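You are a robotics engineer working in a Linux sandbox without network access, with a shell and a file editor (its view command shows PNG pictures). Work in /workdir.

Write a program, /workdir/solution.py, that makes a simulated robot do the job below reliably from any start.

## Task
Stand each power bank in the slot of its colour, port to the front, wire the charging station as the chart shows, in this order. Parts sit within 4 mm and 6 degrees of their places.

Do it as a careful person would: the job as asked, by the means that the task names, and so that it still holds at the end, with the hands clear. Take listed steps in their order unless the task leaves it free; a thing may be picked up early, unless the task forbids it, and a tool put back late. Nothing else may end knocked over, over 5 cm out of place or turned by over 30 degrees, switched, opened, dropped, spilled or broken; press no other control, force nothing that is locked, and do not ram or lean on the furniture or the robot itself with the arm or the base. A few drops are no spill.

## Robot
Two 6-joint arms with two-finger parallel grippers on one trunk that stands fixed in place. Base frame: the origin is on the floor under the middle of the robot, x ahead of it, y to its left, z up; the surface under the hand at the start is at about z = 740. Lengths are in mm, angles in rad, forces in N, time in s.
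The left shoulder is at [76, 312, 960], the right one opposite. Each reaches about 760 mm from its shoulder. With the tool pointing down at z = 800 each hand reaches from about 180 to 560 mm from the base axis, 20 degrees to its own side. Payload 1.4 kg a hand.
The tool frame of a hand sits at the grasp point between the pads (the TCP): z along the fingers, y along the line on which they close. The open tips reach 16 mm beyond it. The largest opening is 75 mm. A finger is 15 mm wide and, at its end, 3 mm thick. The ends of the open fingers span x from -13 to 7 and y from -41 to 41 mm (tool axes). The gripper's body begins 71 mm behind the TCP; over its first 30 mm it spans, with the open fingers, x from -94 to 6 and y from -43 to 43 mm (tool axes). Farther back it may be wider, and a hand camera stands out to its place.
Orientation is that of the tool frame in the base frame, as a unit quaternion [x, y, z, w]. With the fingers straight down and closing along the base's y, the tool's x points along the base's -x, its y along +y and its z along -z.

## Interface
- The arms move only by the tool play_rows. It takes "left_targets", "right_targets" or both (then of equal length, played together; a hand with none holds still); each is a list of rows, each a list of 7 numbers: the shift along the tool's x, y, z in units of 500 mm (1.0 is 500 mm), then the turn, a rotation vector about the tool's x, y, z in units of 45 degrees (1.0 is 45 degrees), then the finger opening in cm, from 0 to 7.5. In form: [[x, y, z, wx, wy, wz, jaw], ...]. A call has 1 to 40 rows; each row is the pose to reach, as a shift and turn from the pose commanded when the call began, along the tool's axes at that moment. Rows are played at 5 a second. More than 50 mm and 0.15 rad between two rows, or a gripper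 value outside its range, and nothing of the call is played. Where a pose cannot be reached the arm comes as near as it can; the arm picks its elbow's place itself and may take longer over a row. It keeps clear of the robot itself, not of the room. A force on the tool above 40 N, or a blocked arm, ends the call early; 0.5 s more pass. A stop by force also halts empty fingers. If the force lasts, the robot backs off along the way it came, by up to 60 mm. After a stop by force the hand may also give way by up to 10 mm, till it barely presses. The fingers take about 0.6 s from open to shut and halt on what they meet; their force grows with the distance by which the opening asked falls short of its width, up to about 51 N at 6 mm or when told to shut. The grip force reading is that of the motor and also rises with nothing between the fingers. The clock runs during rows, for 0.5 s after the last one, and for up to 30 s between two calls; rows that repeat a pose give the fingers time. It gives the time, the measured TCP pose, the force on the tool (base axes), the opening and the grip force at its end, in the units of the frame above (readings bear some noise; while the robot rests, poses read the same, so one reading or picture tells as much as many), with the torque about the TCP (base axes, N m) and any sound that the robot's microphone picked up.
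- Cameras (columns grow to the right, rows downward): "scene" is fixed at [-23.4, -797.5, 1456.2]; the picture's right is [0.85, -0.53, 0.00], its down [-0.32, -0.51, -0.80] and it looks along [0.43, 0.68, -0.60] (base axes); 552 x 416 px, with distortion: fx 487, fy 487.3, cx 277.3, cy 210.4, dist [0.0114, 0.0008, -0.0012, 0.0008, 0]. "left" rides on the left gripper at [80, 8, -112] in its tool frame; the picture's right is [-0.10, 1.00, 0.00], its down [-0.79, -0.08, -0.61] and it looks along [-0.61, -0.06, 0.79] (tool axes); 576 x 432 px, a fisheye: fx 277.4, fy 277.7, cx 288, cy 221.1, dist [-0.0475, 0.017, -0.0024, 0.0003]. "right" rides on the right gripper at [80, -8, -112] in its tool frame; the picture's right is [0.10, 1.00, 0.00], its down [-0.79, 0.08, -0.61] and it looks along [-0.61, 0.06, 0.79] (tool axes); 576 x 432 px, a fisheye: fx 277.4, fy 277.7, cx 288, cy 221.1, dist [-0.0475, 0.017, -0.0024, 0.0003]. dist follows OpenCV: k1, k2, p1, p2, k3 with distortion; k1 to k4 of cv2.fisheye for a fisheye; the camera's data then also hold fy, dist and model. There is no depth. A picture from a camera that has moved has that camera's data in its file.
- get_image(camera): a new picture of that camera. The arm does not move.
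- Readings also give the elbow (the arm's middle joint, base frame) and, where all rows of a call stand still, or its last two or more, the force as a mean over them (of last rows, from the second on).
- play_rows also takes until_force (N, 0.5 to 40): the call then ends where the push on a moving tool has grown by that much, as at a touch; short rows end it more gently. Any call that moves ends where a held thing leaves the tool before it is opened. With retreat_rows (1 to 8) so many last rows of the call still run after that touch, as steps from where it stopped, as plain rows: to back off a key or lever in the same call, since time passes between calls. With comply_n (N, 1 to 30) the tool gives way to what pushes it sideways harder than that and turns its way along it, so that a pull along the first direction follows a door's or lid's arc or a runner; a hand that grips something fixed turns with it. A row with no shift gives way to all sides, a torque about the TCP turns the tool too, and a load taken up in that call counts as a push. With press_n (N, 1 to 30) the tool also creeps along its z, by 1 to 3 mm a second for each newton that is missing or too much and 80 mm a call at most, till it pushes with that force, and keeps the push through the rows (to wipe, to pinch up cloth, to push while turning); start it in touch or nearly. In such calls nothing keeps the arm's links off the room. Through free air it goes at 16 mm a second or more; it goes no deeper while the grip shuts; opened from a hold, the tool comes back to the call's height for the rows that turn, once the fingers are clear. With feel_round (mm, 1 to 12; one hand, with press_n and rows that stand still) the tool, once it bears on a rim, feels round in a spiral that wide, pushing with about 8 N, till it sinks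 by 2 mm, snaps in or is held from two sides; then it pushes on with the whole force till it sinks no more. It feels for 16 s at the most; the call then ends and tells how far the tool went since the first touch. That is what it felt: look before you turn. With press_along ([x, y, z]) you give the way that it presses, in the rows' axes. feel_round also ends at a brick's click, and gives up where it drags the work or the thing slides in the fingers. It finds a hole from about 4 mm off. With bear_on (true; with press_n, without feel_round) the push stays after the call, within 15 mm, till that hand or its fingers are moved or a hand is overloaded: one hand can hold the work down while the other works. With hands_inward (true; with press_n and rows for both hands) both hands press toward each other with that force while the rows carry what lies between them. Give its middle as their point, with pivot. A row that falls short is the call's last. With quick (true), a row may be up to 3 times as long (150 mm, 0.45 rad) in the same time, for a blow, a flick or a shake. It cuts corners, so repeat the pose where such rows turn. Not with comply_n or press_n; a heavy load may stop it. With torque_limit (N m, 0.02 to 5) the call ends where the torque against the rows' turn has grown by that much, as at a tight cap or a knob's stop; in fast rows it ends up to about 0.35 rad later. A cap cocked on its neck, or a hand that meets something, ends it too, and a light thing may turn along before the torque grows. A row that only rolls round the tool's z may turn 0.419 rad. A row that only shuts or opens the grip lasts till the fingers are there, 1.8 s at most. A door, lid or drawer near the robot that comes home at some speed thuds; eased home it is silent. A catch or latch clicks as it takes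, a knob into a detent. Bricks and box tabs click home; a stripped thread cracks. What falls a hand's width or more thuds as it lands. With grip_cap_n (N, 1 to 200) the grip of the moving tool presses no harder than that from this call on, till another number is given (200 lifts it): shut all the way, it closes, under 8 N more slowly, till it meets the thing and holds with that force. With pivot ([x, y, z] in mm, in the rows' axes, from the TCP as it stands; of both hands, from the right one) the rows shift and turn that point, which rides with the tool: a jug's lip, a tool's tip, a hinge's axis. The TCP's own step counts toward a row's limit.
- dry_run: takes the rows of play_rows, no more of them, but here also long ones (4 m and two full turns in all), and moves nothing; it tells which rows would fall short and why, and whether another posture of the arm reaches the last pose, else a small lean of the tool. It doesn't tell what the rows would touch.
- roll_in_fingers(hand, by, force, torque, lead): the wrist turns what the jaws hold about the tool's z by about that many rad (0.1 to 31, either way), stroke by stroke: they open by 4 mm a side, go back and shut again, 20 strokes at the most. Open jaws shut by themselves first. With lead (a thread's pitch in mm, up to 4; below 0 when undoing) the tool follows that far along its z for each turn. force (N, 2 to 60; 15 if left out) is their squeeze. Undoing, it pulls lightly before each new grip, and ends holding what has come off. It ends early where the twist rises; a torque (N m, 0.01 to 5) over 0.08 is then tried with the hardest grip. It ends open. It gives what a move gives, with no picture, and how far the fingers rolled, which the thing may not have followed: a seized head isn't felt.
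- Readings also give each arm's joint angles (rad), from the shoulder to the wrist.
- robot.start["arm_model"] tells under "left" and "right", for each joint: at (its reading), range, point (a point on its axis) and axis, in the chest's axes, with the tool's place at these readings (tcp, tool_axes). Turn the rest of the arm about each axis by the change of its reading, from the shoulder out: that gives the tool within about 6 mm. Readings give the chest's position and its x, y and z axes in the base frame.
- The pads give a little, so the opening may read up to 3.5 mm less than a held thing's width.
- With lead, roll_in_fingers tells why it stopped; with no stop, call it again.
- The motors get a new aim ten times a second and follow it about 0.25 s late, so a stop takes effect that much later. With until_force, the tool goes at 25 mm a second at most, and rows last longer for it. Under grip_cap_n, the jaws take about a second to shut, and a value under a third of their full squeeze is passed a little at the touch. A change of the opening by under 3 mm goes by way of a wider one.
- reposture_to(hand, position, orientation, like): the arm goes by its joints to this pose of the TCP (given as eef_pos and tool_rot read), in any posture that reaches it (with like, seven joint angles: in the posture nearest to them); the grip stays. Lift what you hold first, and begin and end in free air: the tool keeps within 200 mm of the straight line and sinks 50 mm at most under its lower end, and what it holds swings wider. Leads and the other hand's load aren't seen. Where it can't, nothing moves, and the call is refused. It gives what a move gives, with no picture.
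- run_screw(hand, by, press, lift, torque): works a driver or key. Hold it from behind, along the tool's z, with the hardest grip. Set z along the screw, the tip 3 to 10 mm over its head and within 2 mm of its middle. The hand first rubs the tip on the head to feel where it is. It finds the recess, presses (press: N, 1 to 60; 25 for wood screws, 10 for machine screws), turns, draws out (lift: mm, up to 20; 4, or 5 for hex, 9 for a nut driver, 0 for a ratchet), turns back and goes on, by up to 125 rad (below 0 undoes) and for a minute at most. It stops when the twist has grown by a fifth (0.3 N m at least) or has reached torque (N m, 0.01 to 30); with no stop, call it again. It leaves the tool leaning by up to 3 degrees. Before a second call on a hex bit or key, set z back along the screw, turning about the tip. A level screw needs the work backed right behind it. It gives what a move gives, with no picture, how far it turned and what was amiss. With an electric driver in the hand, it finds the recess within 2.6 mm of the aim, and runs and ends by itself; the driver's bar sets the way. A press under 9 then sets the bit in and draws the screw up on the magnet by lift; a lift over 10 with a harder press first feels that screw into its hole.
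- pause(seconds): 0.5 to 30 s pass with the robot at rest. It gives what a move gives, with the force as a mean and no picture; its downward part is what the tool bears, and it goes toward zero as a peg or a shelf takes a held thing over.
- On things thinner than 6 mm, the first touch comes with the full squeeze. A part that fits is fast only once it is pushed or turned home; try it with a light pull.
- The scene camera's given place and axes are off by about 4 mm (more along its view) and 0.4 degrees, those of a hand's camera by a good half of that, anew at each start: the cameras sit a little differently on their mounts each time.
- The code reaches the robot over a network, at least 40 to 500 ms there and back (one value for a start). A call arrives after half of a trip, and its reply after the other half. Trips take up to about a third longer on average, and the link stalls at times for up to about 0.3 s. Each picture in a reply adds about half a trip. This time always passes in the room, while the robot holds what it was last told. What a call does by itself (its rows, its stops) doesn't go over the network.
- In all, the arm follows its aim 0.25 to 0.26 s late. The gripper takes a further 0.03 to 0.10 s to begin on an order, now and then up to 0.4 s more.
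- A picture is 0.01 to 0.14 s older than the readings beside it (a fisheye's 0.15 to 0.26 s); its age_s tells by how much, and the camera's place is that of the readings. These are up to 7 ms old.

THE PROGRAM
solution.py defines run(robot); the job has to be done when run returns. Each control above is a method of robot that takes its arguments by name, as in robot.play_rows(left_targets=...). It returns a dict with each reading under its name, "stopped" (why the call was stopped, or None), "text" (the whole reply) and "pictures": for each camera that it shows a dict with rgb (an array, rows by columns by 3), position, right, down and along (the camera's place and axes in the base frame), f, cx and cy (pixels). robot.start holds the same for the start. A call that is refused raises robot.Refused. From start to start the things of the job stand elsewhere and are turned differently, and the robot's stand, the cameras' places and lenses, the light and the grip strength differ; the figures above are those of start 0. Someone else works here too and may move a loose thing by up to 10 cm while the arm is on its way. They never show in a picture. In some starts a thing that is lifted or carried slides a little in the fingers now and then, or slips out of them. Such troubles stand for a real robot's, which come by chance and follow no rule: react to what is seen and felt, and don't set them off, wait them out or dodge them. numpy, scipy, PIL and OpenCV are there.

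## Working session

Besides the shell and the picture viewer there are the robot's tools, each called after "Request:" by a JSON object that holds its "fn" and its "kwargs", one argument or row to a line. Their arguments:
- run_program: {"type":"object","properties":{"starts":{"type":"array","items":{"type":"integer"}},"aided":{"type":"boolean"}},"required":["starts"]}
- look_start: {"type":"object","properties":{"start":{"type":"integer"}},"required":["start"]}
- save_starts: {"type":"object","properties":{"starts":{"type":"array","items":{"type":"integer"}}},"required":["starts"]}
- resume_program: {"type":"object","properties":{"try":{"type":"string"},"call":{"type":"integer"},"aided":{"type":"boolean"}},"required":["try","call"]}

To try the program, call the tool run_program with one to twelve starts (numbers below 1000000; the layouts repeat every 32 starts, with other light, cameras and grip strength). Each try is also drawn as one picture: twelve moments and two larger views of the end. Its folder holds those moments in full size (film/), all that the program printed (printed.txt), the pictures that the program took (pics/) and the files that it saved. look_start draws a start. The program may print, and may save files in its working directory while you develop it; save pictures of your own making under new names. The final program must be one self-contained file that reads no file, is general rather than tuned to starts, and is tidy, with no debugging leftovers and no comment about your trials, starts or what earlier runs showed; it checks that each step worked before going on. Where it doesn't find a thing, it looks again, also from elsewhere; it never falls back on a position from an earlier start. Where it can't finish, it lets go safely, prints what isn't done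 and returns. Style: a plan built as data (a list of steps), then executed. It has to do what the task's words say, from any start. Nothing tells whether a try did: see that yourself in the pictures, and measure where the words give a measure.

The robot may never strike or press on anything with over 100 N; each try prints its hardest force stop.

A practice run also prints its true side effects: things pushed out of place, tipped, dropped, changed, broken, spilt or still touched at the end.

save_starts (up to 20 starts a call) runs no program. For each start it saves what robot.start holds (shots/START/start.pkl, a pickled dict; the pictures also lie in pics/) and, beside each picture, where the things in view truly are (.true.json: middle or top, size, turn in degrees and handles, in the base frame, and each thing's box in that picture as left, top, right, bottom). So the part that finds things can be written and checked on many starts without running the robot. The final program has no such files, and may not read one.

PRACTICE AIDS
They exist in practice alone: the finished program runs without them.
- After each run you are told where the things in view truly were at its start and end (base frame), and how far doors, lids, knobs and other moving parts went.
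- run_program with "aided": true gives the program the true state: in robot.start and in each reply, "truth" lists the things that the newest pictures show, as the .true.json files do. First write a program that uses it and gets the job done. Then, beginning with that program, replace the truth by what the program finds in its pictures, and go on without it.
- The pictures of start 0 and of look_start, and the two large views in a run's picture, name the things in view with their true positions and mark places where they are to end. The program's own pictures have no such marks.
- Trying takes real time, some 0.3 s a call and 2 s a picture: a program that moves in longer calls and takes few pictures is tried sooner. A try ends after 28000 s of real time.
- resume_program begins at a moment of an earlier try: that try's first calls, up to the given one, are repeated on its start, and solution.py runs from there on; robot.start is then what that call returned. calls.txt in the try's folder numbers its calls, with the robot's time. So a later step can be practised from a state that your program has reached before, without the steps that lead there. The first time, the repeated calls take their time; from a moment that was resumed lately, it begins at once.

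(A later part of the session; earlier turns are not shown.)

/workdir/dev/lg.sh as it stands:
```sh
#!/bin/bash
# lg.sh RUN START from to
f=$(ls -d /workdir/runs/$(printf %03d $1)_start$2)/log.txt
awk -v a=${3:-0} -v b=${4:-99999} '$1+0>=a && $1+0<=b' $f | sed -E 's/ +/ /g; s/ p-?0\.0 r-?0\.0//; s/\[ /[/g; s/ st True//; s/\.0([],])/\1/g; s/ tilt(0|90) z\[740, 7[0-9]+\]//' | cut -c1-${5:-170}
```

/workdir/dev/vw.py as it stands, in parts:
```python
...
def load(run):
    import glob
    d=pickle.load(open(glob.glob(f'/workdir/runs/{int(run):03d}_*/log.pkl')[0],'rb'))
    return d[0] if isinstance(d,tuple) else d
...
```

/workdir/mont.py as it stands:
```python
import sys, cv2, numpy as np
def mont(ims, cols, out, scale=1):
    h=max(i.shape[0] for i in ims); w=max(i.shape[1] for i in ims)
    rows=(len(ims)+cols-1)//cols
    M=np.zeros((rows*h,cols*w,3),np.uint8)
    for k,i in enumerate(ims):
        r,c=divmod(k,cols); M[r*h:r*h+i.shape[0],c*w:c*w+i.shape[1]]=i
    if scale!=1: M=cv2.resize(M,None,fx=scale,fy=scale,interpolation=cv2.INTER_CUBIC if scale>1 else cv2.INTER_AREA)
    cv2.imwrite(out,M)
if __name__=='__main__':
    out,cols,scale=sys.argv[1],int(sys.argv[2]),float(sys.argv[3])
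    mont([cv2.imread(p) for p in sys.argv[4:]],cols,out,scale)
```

View /workdir/runs/018_start13/film.png

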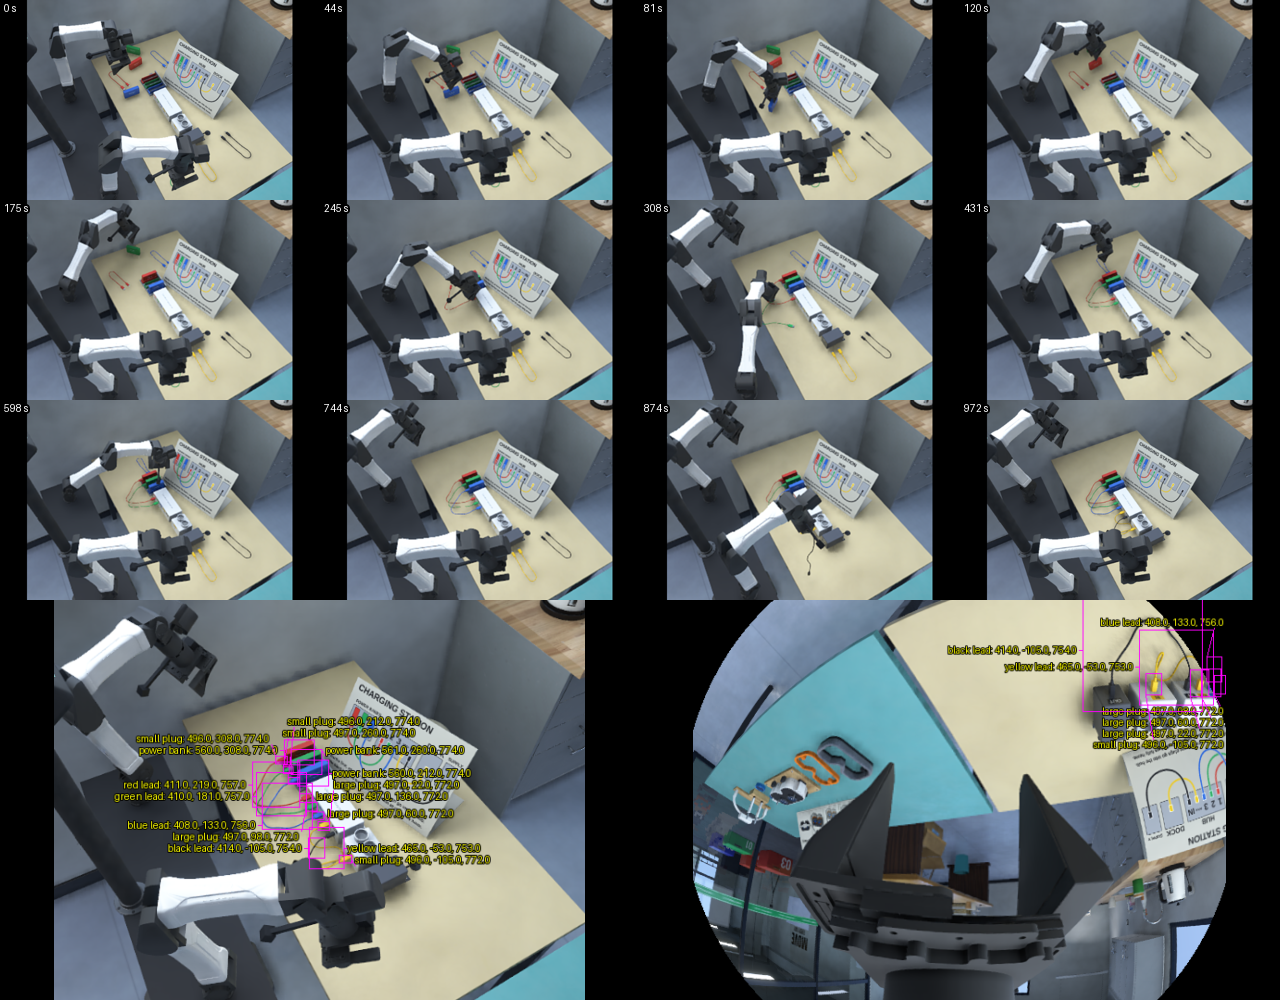

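```bash
cd /workdir && dev/lg.sh 18 13 51 68; dev/lg.sh 18 13 186 212;  dev/lg.sh 18 13 262 312; python3 dev/pv.py 18_13 4 0.7 - 188 191 194 197 200 203 205 207 272 276 289 303
```

```text
 51 105 see_port blue bank True [0.83 0.86 -1.56] | true power [559, 213, 774] h0 tilt0 z[746, 802]
 51 105 === stand red bank
 53 111 look [21. 404.] left
 53 111 found red bank [36.7 407.1 27.6] h12.4 241 turn -12 | true power [531, 464, 768] h12
 55 116 look [36. 408.] left
 55 116 look_for_port True [22.1 404.1 27.7] h12.3 | true power [531, 464, 768] h12
 57 120 see_again True [25.2 404.5 25.7] h12.5 fit 0.92/74 | true power [531, 464, 768] h12
 57 120 close_on left red bank [547.5 459.1 774. ] yaw11 lean-15 roll-0 open 46 cost 0.0
 58 123 stroke miss [-0.6 -0.5 -1.8] F [-0.4, 1.3, 2.6]
 59 124 shut 21.7
 60 125 holding 21.7 hold [-0.9 0. -6. ] h0.0 p14.8 r-0.0
 61 128 STOPPED stopped in row 8 (left hand): the held thing left the tool; the commanded pose is now the measured one
 63 129 TROUBLE in move : stopped in row 8 (left hand): the held thing left the tool; the commanded pose is now the measured one
 63 129 recover
 64 130 shut 0.0
 64 130 lose red bank [32. 338.]
 65 132 === stand red bank
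 67 134 look [32. 338.] left
 67 134 found red bank [22.1 402.5 27.7] h14.8 261 turn -15 | true power [531, 462, 768] h15
 186 386 === connect blue large plug hub 3
 188 392 look [195. 314.] left
 188 392 found blue large plug [198.1 313.8 4.2] h-79.7 234 turn 80 | true large [704, 375, 744] h-80
 188 392 found blue small plug [238.6 320.2 4.2] h-74.3 273 turn 74 | true small [743, 383, 744] h-80
 188 392 rake blue large plug left [11.3 1.1 -11.3] yaw6 lean-45 roll0 hook 65 step [-138. -22. 0.]
 190 394 see_again True [198.1 314.3 3.9] h-79.6 fit 0.97/62 st False | true large [704, 375, 744] h-80
 190 394 lose blue large plug [115. 299.]
 191 398 stroke miss [1.2 1.9 1.6] F [-10.6, -2.2, 2.1]
 192 403 rub miss [6.3 -0.2 2.6] F [5.5, 1.5, 0.3]
 195 408 look [115. 299.] left
 197 412 look [232. 323.] left st False
 197 412 found blue small plug [232.8 322.7 4.1] h-43.8 234 turn 44 | true small [737, 383, 744] h-45
 197 412 rake blue small plug left [10.7 -3.7 -11.3] yaw-95 lean-10 roll44 hook 45 step [-139. -12. 0.]
 199 417 see_again True [230.3 319.8 2.7] h-45.0 fit 0.99/41 st False | true small [737, 383, 744] h-45
 199 417 lose blue small plug [147. 311.]
 200 420 stroke miss [0.3 1. 2.4] F [-10.9, -1.9, 3.7]
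 201 425 rub miss [5. 0.5 3. ] F [5.8, 0.9, -1.8]
 204 431 look [115. 299.] left
 206 434 look [115. 299.] left
 208 437 look [147. 311.] left
 210 440 look [230. 250.] left
 212 443 look [50. 420.] left
 263 561 look [-119. -479.] right st False
 263 561 TROUBLE in find : the blue large plug wasn't found
 263 561 recover
 263 561 === connect blue large plug hub 3
 266 568 look [115. 301.] left
 268 571 look [115. 301.] left
 270 574 look [146. 312.] left
 272 577 look [230. 250.] left
 272 577 found blue large plug [76.5 305. 3.6] h-87.0 195 turn 87 | true small [587, 358, 744] h-88
 274 584 see_again False [76.5 305. 3.6] h-87.0 fit 0.13/7 | true small [587, 358, 744] h-88
 276 591 look [76. 305.] left
 278 594 look [76. 305.] left
 280 598 look [146. 312.] left
 282 603 look [50. 420.] left
 284 606 look [230. 250.] left
 284 606 found blue small plug [77.4 303.4 3.6] h-85.4 196 turn 85 | true small [587, 358, 744] h-88
 286 612 see_again True [77.7 296.9 4. ] h-87.6 fit 0.89/41 | true small [587, 358, 744] h-88
 286 612 close_on left blue small plug [598.2 351.8 743.7] yaw-74 lean-33 roll0 open 31 cost 1.5
 287 616 stroke miss [-2.6 4.2 9. ] F [-1, 1.8, 8.4]
 288 620 stroke miss [-5.8 5.7 11.1] F [-2.5, 2, 7.5]
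 289 624 stroke miss [-7.6 5. 13. ] F [-6.8, 1.4, 9.5]
 290 625 TROUBLE in close_on : the fingers don't get round the blue small plug
 290 625 recover
 290 625 === connect blue large plug hub 3
 292 631 look [76. 305.] left
 294 634 look [76. 305.] left
 296 636 look [78. 297.] left
 298 639 look [50. 420.] left
 300 643 look [230. 250.] left
 300 643 found blue large plug [77.2 304.9 3.6] h-87.3 196 turn 87 | true small [588, 357, 744] h-89
 302 649 see_again True [62.4 298.1 4.5] h-83.6 fit 0.72/38 | true small [588, 357, 744] h-89
 304 653 see_again True [62.2 298.1 3.9] h-83.0 fit 0.63/36 st False | true small [588, 357, 744] h-89
 304 653 close_on left blue large plug [582.7 353.3 746.3] yaw-54 lean-37 roll6 open 42 cost 4.8
 305 657 stroke miss [-3.3 1.8 0.7] F [-8.7, -0.8, 4.9]
 306 658 shut 14.8
 307 660 holding 14.8 hold [0.8 0. -4.1] h0.0 p34.5 r-0.0
 307 660 lay 1
 309 673 lose blue small plug [-130. 245.]
 311 678 see_held True fit 0.96/15 change [4. 0. 1.1 -0. -1.2 0. ] open 14.7
```

```bash
cd /workdir && dev/lg.sh 18 16 | grep -E "===|TROUBLE|STOPPED|rest |rake|rub|TOUCH|AFTER|see_held|lay|see_gap|press_home|found|recover|cpu"
```

```text
 15 35 === stand blue bank
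 17 41 found blue bank [25.4 312.4 27.9] h8.6 226 turn -9 | true power [534, 422, 768] h8
 26 61 see_held False fit 0.49/23 change [0. 0. 0. 0. 0. 0.] open 21.6
 38 87 === stand red bank
 40 91 found red bank [37.9 382.5 28. ] h5.7 233 turn -6 | true power [544, 492, 768] h6
 47 105 see_held True fit 0.70/32 change [-0.5 -0.1 1.2 0. -0.8 0.3] open 21.6
 57 126 === stand green bank
 59 131 found green bank [28.7 493.5 28. ] h-158.2 231 turn 158 | true power [536, 602, 768] h-158
 64 141 rest green bank [-60. 206. 28.] h-75.0 [441.3 322.7 777.2] yaw107 lean-30 roll-0
 66 148 see_held True fit 0.88/38 change [-1. 0.1 -0.2 -0. 0.8 0.2] open 21.6
 72 160 found green bank [-61.5 205.3 28. ] h-75.5 229 turn 76 | true power [448, 315, 768] h-76
 79 178 see_held True fit 0.71/34 change [0.1 0. 0.8 -0.1 -0.2 0.2] open 21.8
 89 199 === connect red large plug hub 1
 91 203 found red large plug [-134.4 321.1 4.5] h-105.1 215 turn 105 | true large [376, 430, 744] h-105
 91 203 found red small plug [-95.8 310.5 4.5] h-105.3 229 turn 105 | true small [415, 421, 744] h-105
 98 222 see_held True fit 0.99/16 change [4.1 -0. 0.9 0. -2. -0. ] open 14.7
 101 229 TOUCH large hub 1 [2.8 -0.6 0.2] 1.4
 102 233 AFTER False [-0.55 -1.08 1.36]
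 103 236 TOUCH large hub 1 [-0. 0. -1.3] -1.3
 104 240 AFTER True [8.45 -0.81 -1.54]
 107 244 === connect red small plug red bank
 109 248 found red small plug [-91.9 262.7 4.4] h61.2 280 turn -61 | true small [417, 371, 744] h61
 116 264 see_held True fit 1.00/16 change [2.9 -0. 0.7 0. -0.2 -0. ] open 11.7
 119 272 TOUCH small red bank [0.6 -0.9 -1.9] -1.5
 120 275 AFTER True [6.56 -0.16 2.25]
 123 280 === connect green small plug green bank
 126 288 found green large plug [-91.7 -293.3 4.4] h54.6 246 turn -55 | true large [418, -184, 744] h54
 126 288 found green small plug [-124.1 -269.9 4.4] h54.0 231 turn -54 | true small [384, -161, 744] h54
 136 324 see_held True fit 0.99/16 change [6.5 -0. 1.6 0. 1.9 -0. ] open 11.7
 139 332 TOUCH small green bank [2.3 0.5 -0.7] 0.3
 140 335 AFTER True [6.54 0.68 4.48]
 143 340 === connect green large plug hub 2
 145 345 found green large plug [-148.9 68.9 4.7] h-74.2 262 turn 74 | true large [361, 178, 744] h-74
 152 362 see_held True fit 1.00/16 change [2.9 -0. 0.7 0. -0. -0. ] open 14.7
 155 370 TOUCH large hub 2 [0.6 0. -1.2] -0.9
 156 373 AFTER True [7.81 -0.52 -0.86]
 159 378 === connect blue large plug hub 3
 161 384 found blue small plug [196.8 298.8 4.4] h-88.3 255 turn 88 | true small [707, 410, 744] h-87
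 161 384 found blue large plug [157.3 296.5 4.4] h-85.5 229 turn 85 | true large [667, 407, 744] h-87
 161 384 rake blue large plug left [9. 1.7 -13.1] yaw11 lean-35 roll0 hook 65 step [-139. -13. 0.]
 165 397 rub miss [10.2 0.1 3.9] F [7, 0.5, -0.1]
 168 404 found blue small plug [188.3 303.6 4.4] h-55.8 339 turn 56 | true small [697, 414, 744] h-55
 168 404 found blue large plug [63.6 306.4 4.4] h-93.7 273 turn 94 | true large [573, 407, 744] h-92
 173 418 lay 1
 177 437 see_held True fit 1.00/16 change [0.6 -0. 0.1 0. 0.3 -0. ] open 14.7
 180 445 TOUCH large hub 3 [-0.2 -0.2 -0.2] -0.1
 181 448 AFTER True [8.39 0.61 -0.18]
 184 453 === connect blue small plug blue bank
 186 457 found blue small plug [-151.5 228.4 4.5] h85.6 265 turn -86 | true small [358, 337, 744] h85
 193 475 see_held True fit 0.99/16 change [0.7 -0. 0.2 0. 0.5 -0. ] open 11.7
 196 483 TOUCH small blue bank [1.1 -0.6 -2. ] -1.5
 197 486 AFTER True [6.28 -0.91 1.66]
 200 491 === connect yellow large plug hub DOCK
 203 500 found yellow large plug [-8.7 -229.5 4.5] h95.0 232 turn -95 | true large [501, -120, 744] h94
 203 500 found yellow small plug [-48.8 -232.6 4.5] h94.8 218 turn -95 | true small [461, -124, 744] h94
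 210 519 see_held True fit 1.00/16 change [3.3 0. 0.9 -0. -2.9 0. ] open 11.7
 213 527 TOUCH small dock [2.7 -2.8 -2. ] -0.9
 214 530 AFTER True [7.81 -1.16 -0.8 ]
 217 535 === connect yellow large plug hub DOCK
 219 538 found yellow large plug [-29.7 -223.7 4.6] h-3.3 270 turn 3 | true large [480, -114, 744] h-4
 227 560 see_held True fit 1.00/16 change [2.7 0. 0.7 -0. -0.6 0. ] open 14.7
 230 568 TOUCH large hub DOCK [0.3 -1. -5.7] -5.4
 231 571 AFTER False [-1.88 -1.61 -6.55]
 232 575 TOUCH large hub DOCK [0.3 -0.6 -1.7] -1.7
 233 578 AFTER True [7.68 0.58 -0.24]
 236 583 === connect black round plug hub IN
 238 589 found black round plug [208.4 -304. 5.8] h80.6 225 turn -81 | no truth
 238 589 found black round plug [246.5 -307.8 5.8] h80.8 256 turn -81 | no truth
 238 589 rake black round plug right [9.3 6.5 -11.3] yaw70 lean-35 roll-30 hook 65 step [-139. 20. 0.]
 242 603 rub miss [1.6 -2.6 -1.6] F [5.7, -0.8, -1.5]
 245 609 found black round plug [219.3 -327.6 5.8] h40.4 324 turn -40 | no truth
 245 609 found black round plug [134.8 -294.6 5.8] h59.2 275 turn -59 | no truth
 251 626 rest black round plug [-82. -300. 5.8] h0.0 [434.4 -186.9 748.8] yaw1 lean-46 roll0
 258 649 found black round plug [57.2 -344.3 5.8] h28.2 220 turn -28 | no truth
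 263 662 lay -1
 268 683 see_held True fit 0.99/16 change [1.8 -0. 0.3 0. 2. -0. ] open 9.7
 271 691 TOUCH round hub IN [-0.9 0. -0.1] -0.3
 272 695 AFTER True [8.02 -0.15 -0.53]
 275 700 === connect black round plug supply
 277 704 found black round plug [-158.2 -354.3 5.9] h-121.8 265 turn 122 | no truth
 284 722 see_held True fit 0.91/14 change [-0.3 -0. 0. -0. -1.6 0. ] open 9.9
 287 730 TOUCH round supply [2.5 -1.1 -1.1] -0.0
 288 733 AFTER True [7.53 -0.96 -0.6 ]
 294 747 see_gap red bank 1.5
 294 747 see_gap green bank None
 296 750 see_gap green bank 2.0
 298 754 see_gap green bank -0.1
 298 754 see_gap blue bank 0.2
 300 758 see_gap hub 1 -0.6
 300 758 see_gap hub 2 -0.3
 300 758 see_gap hub 3 -0.4
 302 762 see_gap hub DOCK -0.5
 302 762 see_gap hub IN -0.4
 305 774 see_gap dock -0.5
 305 774 see_gap supply 0.9
 307 782 cpu 20
```

View /workdir/v/a.png

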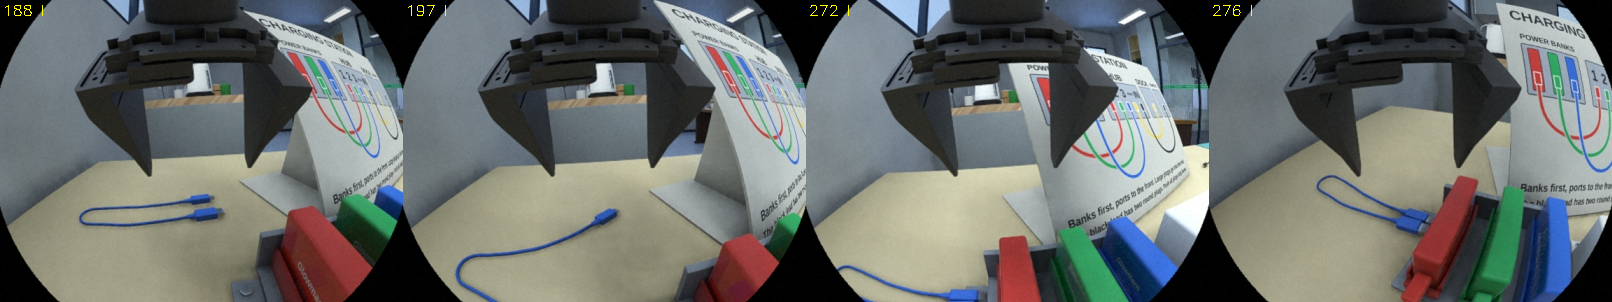

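```bash
cd /workdir && python3 dev/pv.py 18_13 3 1.0 - 195 204 206 208 286 304
```

```text
(no output)
```

View /workdir/v/a.png

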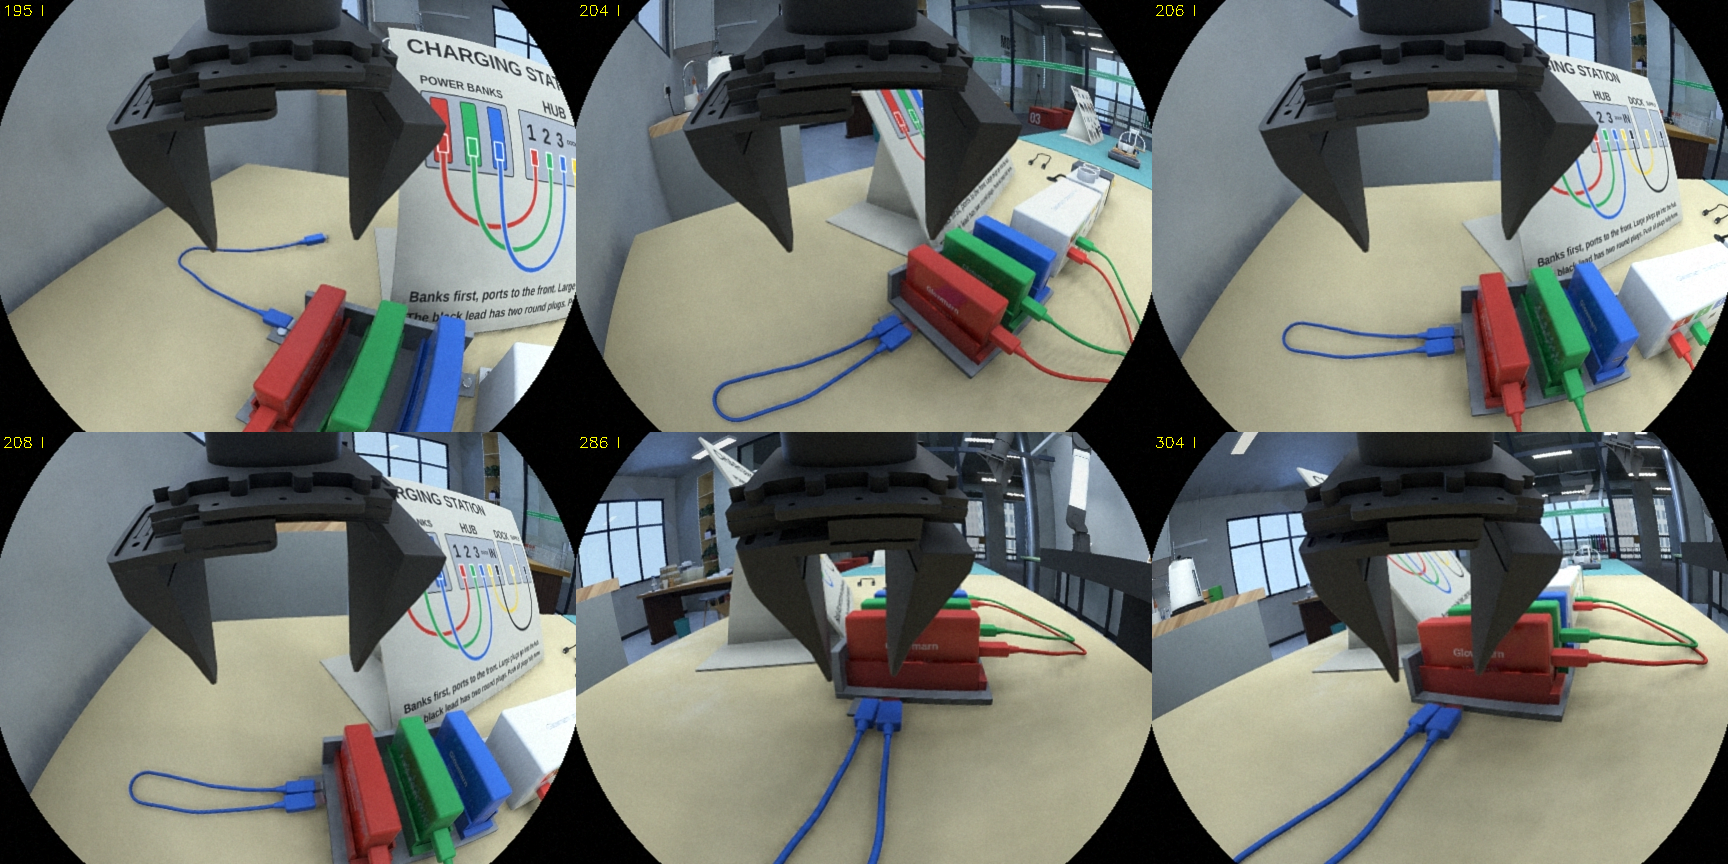

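```bash
cd /workdir && ls -la --time-style=full-iso runs/018_start13 runs/018_start16 v/sol018.py src/85_hands.py | cut -c20-140; ls -la --time-style=full-iso runs/018_start13/pics | sed -n '4p;$p'; uptime; free -m; head -5 runs/018_start13/calls.txt | cut -c1-200; grep -c get_image runs/018_start1[36]/calls.txt
```

```text
agent  18639 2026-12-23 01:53:37.968002495 +0000 src/85_hands.py
agent 113487 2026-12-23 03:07:38.356153947 +0000 v/sol018.py



 agent     4096 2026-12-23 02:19:45.438421650 +0000 .
 agent     4096 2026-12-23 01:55:56.146369410 +0000 ..
 agent     9356 1970-01-01 00:00:00.000000000 +0000 calls.txt
 agent     4096 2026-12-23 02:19:45.402421648 +0000 film
 agent  1378676 1970-01-01 00:00:00.000000000 +0000 film.png
 agent    24300 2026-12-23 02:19:04.439823120 +0000 log.txt
 agent    12288 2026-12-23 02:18:58.848986103 +0000 pics
 agent      214 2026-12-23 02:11:17.003458621 +0000 printed.txt
 agent 49893791 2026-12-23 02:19:04.439823120 +0000 rec.pkl
 agent   113487 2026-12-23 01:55:56.152491408 +0000 solution.py
 agent  4019223 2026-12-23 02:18:58.926419950 +0000 views.pkl



 agent     4096 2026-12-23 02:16:11.986413848 +0000 .
 agent     4096 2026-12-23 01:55:56.146369410 +0000 ..
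 agent     6605 1970-01-01 00:00:00.000000000 +0000 calls.txt
 agent     4096 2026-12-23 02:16:11.906413845 +0000 film
 agent  1316815 1970-01-01 00:00:00.000000000 +0000 film.png
 agent    18816 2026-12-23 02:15:41.524799525 +0000 log.txt
 agent     4096 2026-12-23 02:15:36.338505224 +0000 pics
 agent        0 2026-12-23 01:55:55.636218539 +0000 printed.txt
 agent 27867075 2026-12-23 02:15:41.524799525 +0000 rec.pkl
 agent   113487 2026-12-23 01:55:55.112664790 +0000 solution.py
 agent  2362302 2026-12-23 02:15:36.418412548 +0000 views.pkl
-rw-r--r-- 1 agent agent    273 1970-01-01 00:00:00.000000000 +0000 000_left.json
-rw-r--r-- 1 agent agent 328105 1970-01-01 00:00:00.000000000 +0000 484_right.png
 03:08:33 up  7:06,  0 users,  load average: 0.00, 0.00, 0.00
               total        used        free      shared  buff/cache   available
Mem:            3984         338        3587          13         281        3646
Swap:              0           0           0
1 1.2 s reposture_to
2 2.2 s reposture_to
3 6.7 s play_rows
4 6.8 s get_image
5 11.1 s play_rows
runs/018_start13/calls.txt:126
runs/018_start16/calls.txt:74
```

```bash
cd /workdir && cat dev/cv.py dev/replay.py | head -80; python3 - <<'E'
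import pickle,numpy as np
f=open('runs/018_start13/rec.pkl','rb'); R=[]
while True:
    try: R.append(pickle.load(f))
    except EOFError: break
for i in (59,60,61,62):
    n,k,r=R[i]
    print(i,n,r['time'],r['left_eef_pos'],r['left_opening'],r.get('heard'))
    if i==61:
        print(np.round(np.array(k['left_targets'])[:,:3]*500)); print(r['text'][:600])
E
```

```text
# cached views: for n,v,truth in cviews(m,'16_2'): ...
from replay import *
import os
def cviews(m,a,only=None):
    R=recs(a); f=rdir(a)+'/views.pkl'
    if os.path.exists(f):
        D={}; F=open(f,'rb')
        while True:
            try: n,d=pickle.load(F); D[n]=d
            except Exception: break
    else: D=pickle.load(open(f'/workdir/v/views_{a}.pkl','rb'))
    for n,d in D.items():
        if only and not (only(n,d) if callable(only) else n in only): continue
        r=dec(R[n][2]); p=m.Picture(r['pictures'][d['hand']]); p.clear=np.unpackbits(d['clear'])[:p.clear.size].reshape(p.clear.shape)
        v=m.View(p,d['camera']); v.__dict__.update({k:x for k,x in d.items() if k!='clear'}); v.n=n; v.truth=r.get('truth') or []
        yield v
# replays a recorded run through a program file:  from replay import *; g=prog(path); r=Replay('9'); g['_run'](r)
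from pv import *
class Done(BaseException): pass
class Replay:
    class Refused(Exception): pass
    def __init__(s,a,stop=None,check=True): s.R=recs(a); s.start=dec(s.R[0][2]); s.n=0; s.stop=stop; s.check=check
    def __getattr__(s,name):
        def call(**k):
            s.n+=1
            if s.n>=len(s.R) or (s.stop and s.n>s.stop): raise Done
            n,k0,r=s.R[s.n]
            if n!=name: print('DIVERGED at',s.n,n,name); raise Done
            if isinstance(r,str): raise s.Refused(r)
            return dec(r)
        return call
def prog(path):
    import types
    m=types.ModuleType('sol'); sys.modules['sol']=m; exec(compile(open(path).read(),path,'exec'),m.__dict__); return m
59 play_rows 124.2 [532.7, 460.8, 784.6] 21.7 None
60 play_rows 125.4 [533.5, 460.9, 793.8] 21.7 None
61 play_rows 127.5 [544.8, 396.2, 852.1] 0.0 None
[[  -4.   -0.  -14.]
 [  -8.   -1.  -35.]
 [ -11.   -2.  -55.]
 [  -9.  -28.  -44.]
 [  -6.  -54.  -43.]
 [  -2.  -80.  -43.]
 [   4. -105.  -43.]
 [  12. -130.  -44.]
 [  21. -154.  -45.]
 [  30. -153.  -24.]
 [  40. -151.   -4.]
 [  42. -150.    1.]
 [  42. -150.    3.]
 [  42. -150.    3.]
 [  42. -150.    3.]
 [  42. -150.    3.]]
time: 127.5
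left_eef_pos: [544.8, 396.2, 852.1]
left_tool_rot: [-0.099, 0.987, -0.011, 0.122]
left_contact_force: [-7.2, -1.1, -1.4]
left_wrist_torque: [-0.09, -0.1, 0.03]
left_opening: 0.0
left_grip_force: 41.6
left_joint angles: [-0.213, 0.913, 0.0, 0.998, 0.99, 1.522, -0.005]
left_elbow: [284.1, 347.9, 1121.1]
right_eef_pos: [291.6, -408.6, 1066.6]
right_tool_rot: [0.211, 0.956, -0.042, 0.2]
right_contact_force: [-0.1, 0.3, 0.9]
right_wrist_torque: [0.01, -0.01, -0.04]
right_opening: 75.0
right_grip_force: 0.1
right_joint angles: [-0.443, -0.216, 0.0, 1.676, 1.271, 1.562, -0.005]
right_elbo
62 reposture_to 128.3 [544.1, 397.4, 852.5] 0.0 None
```

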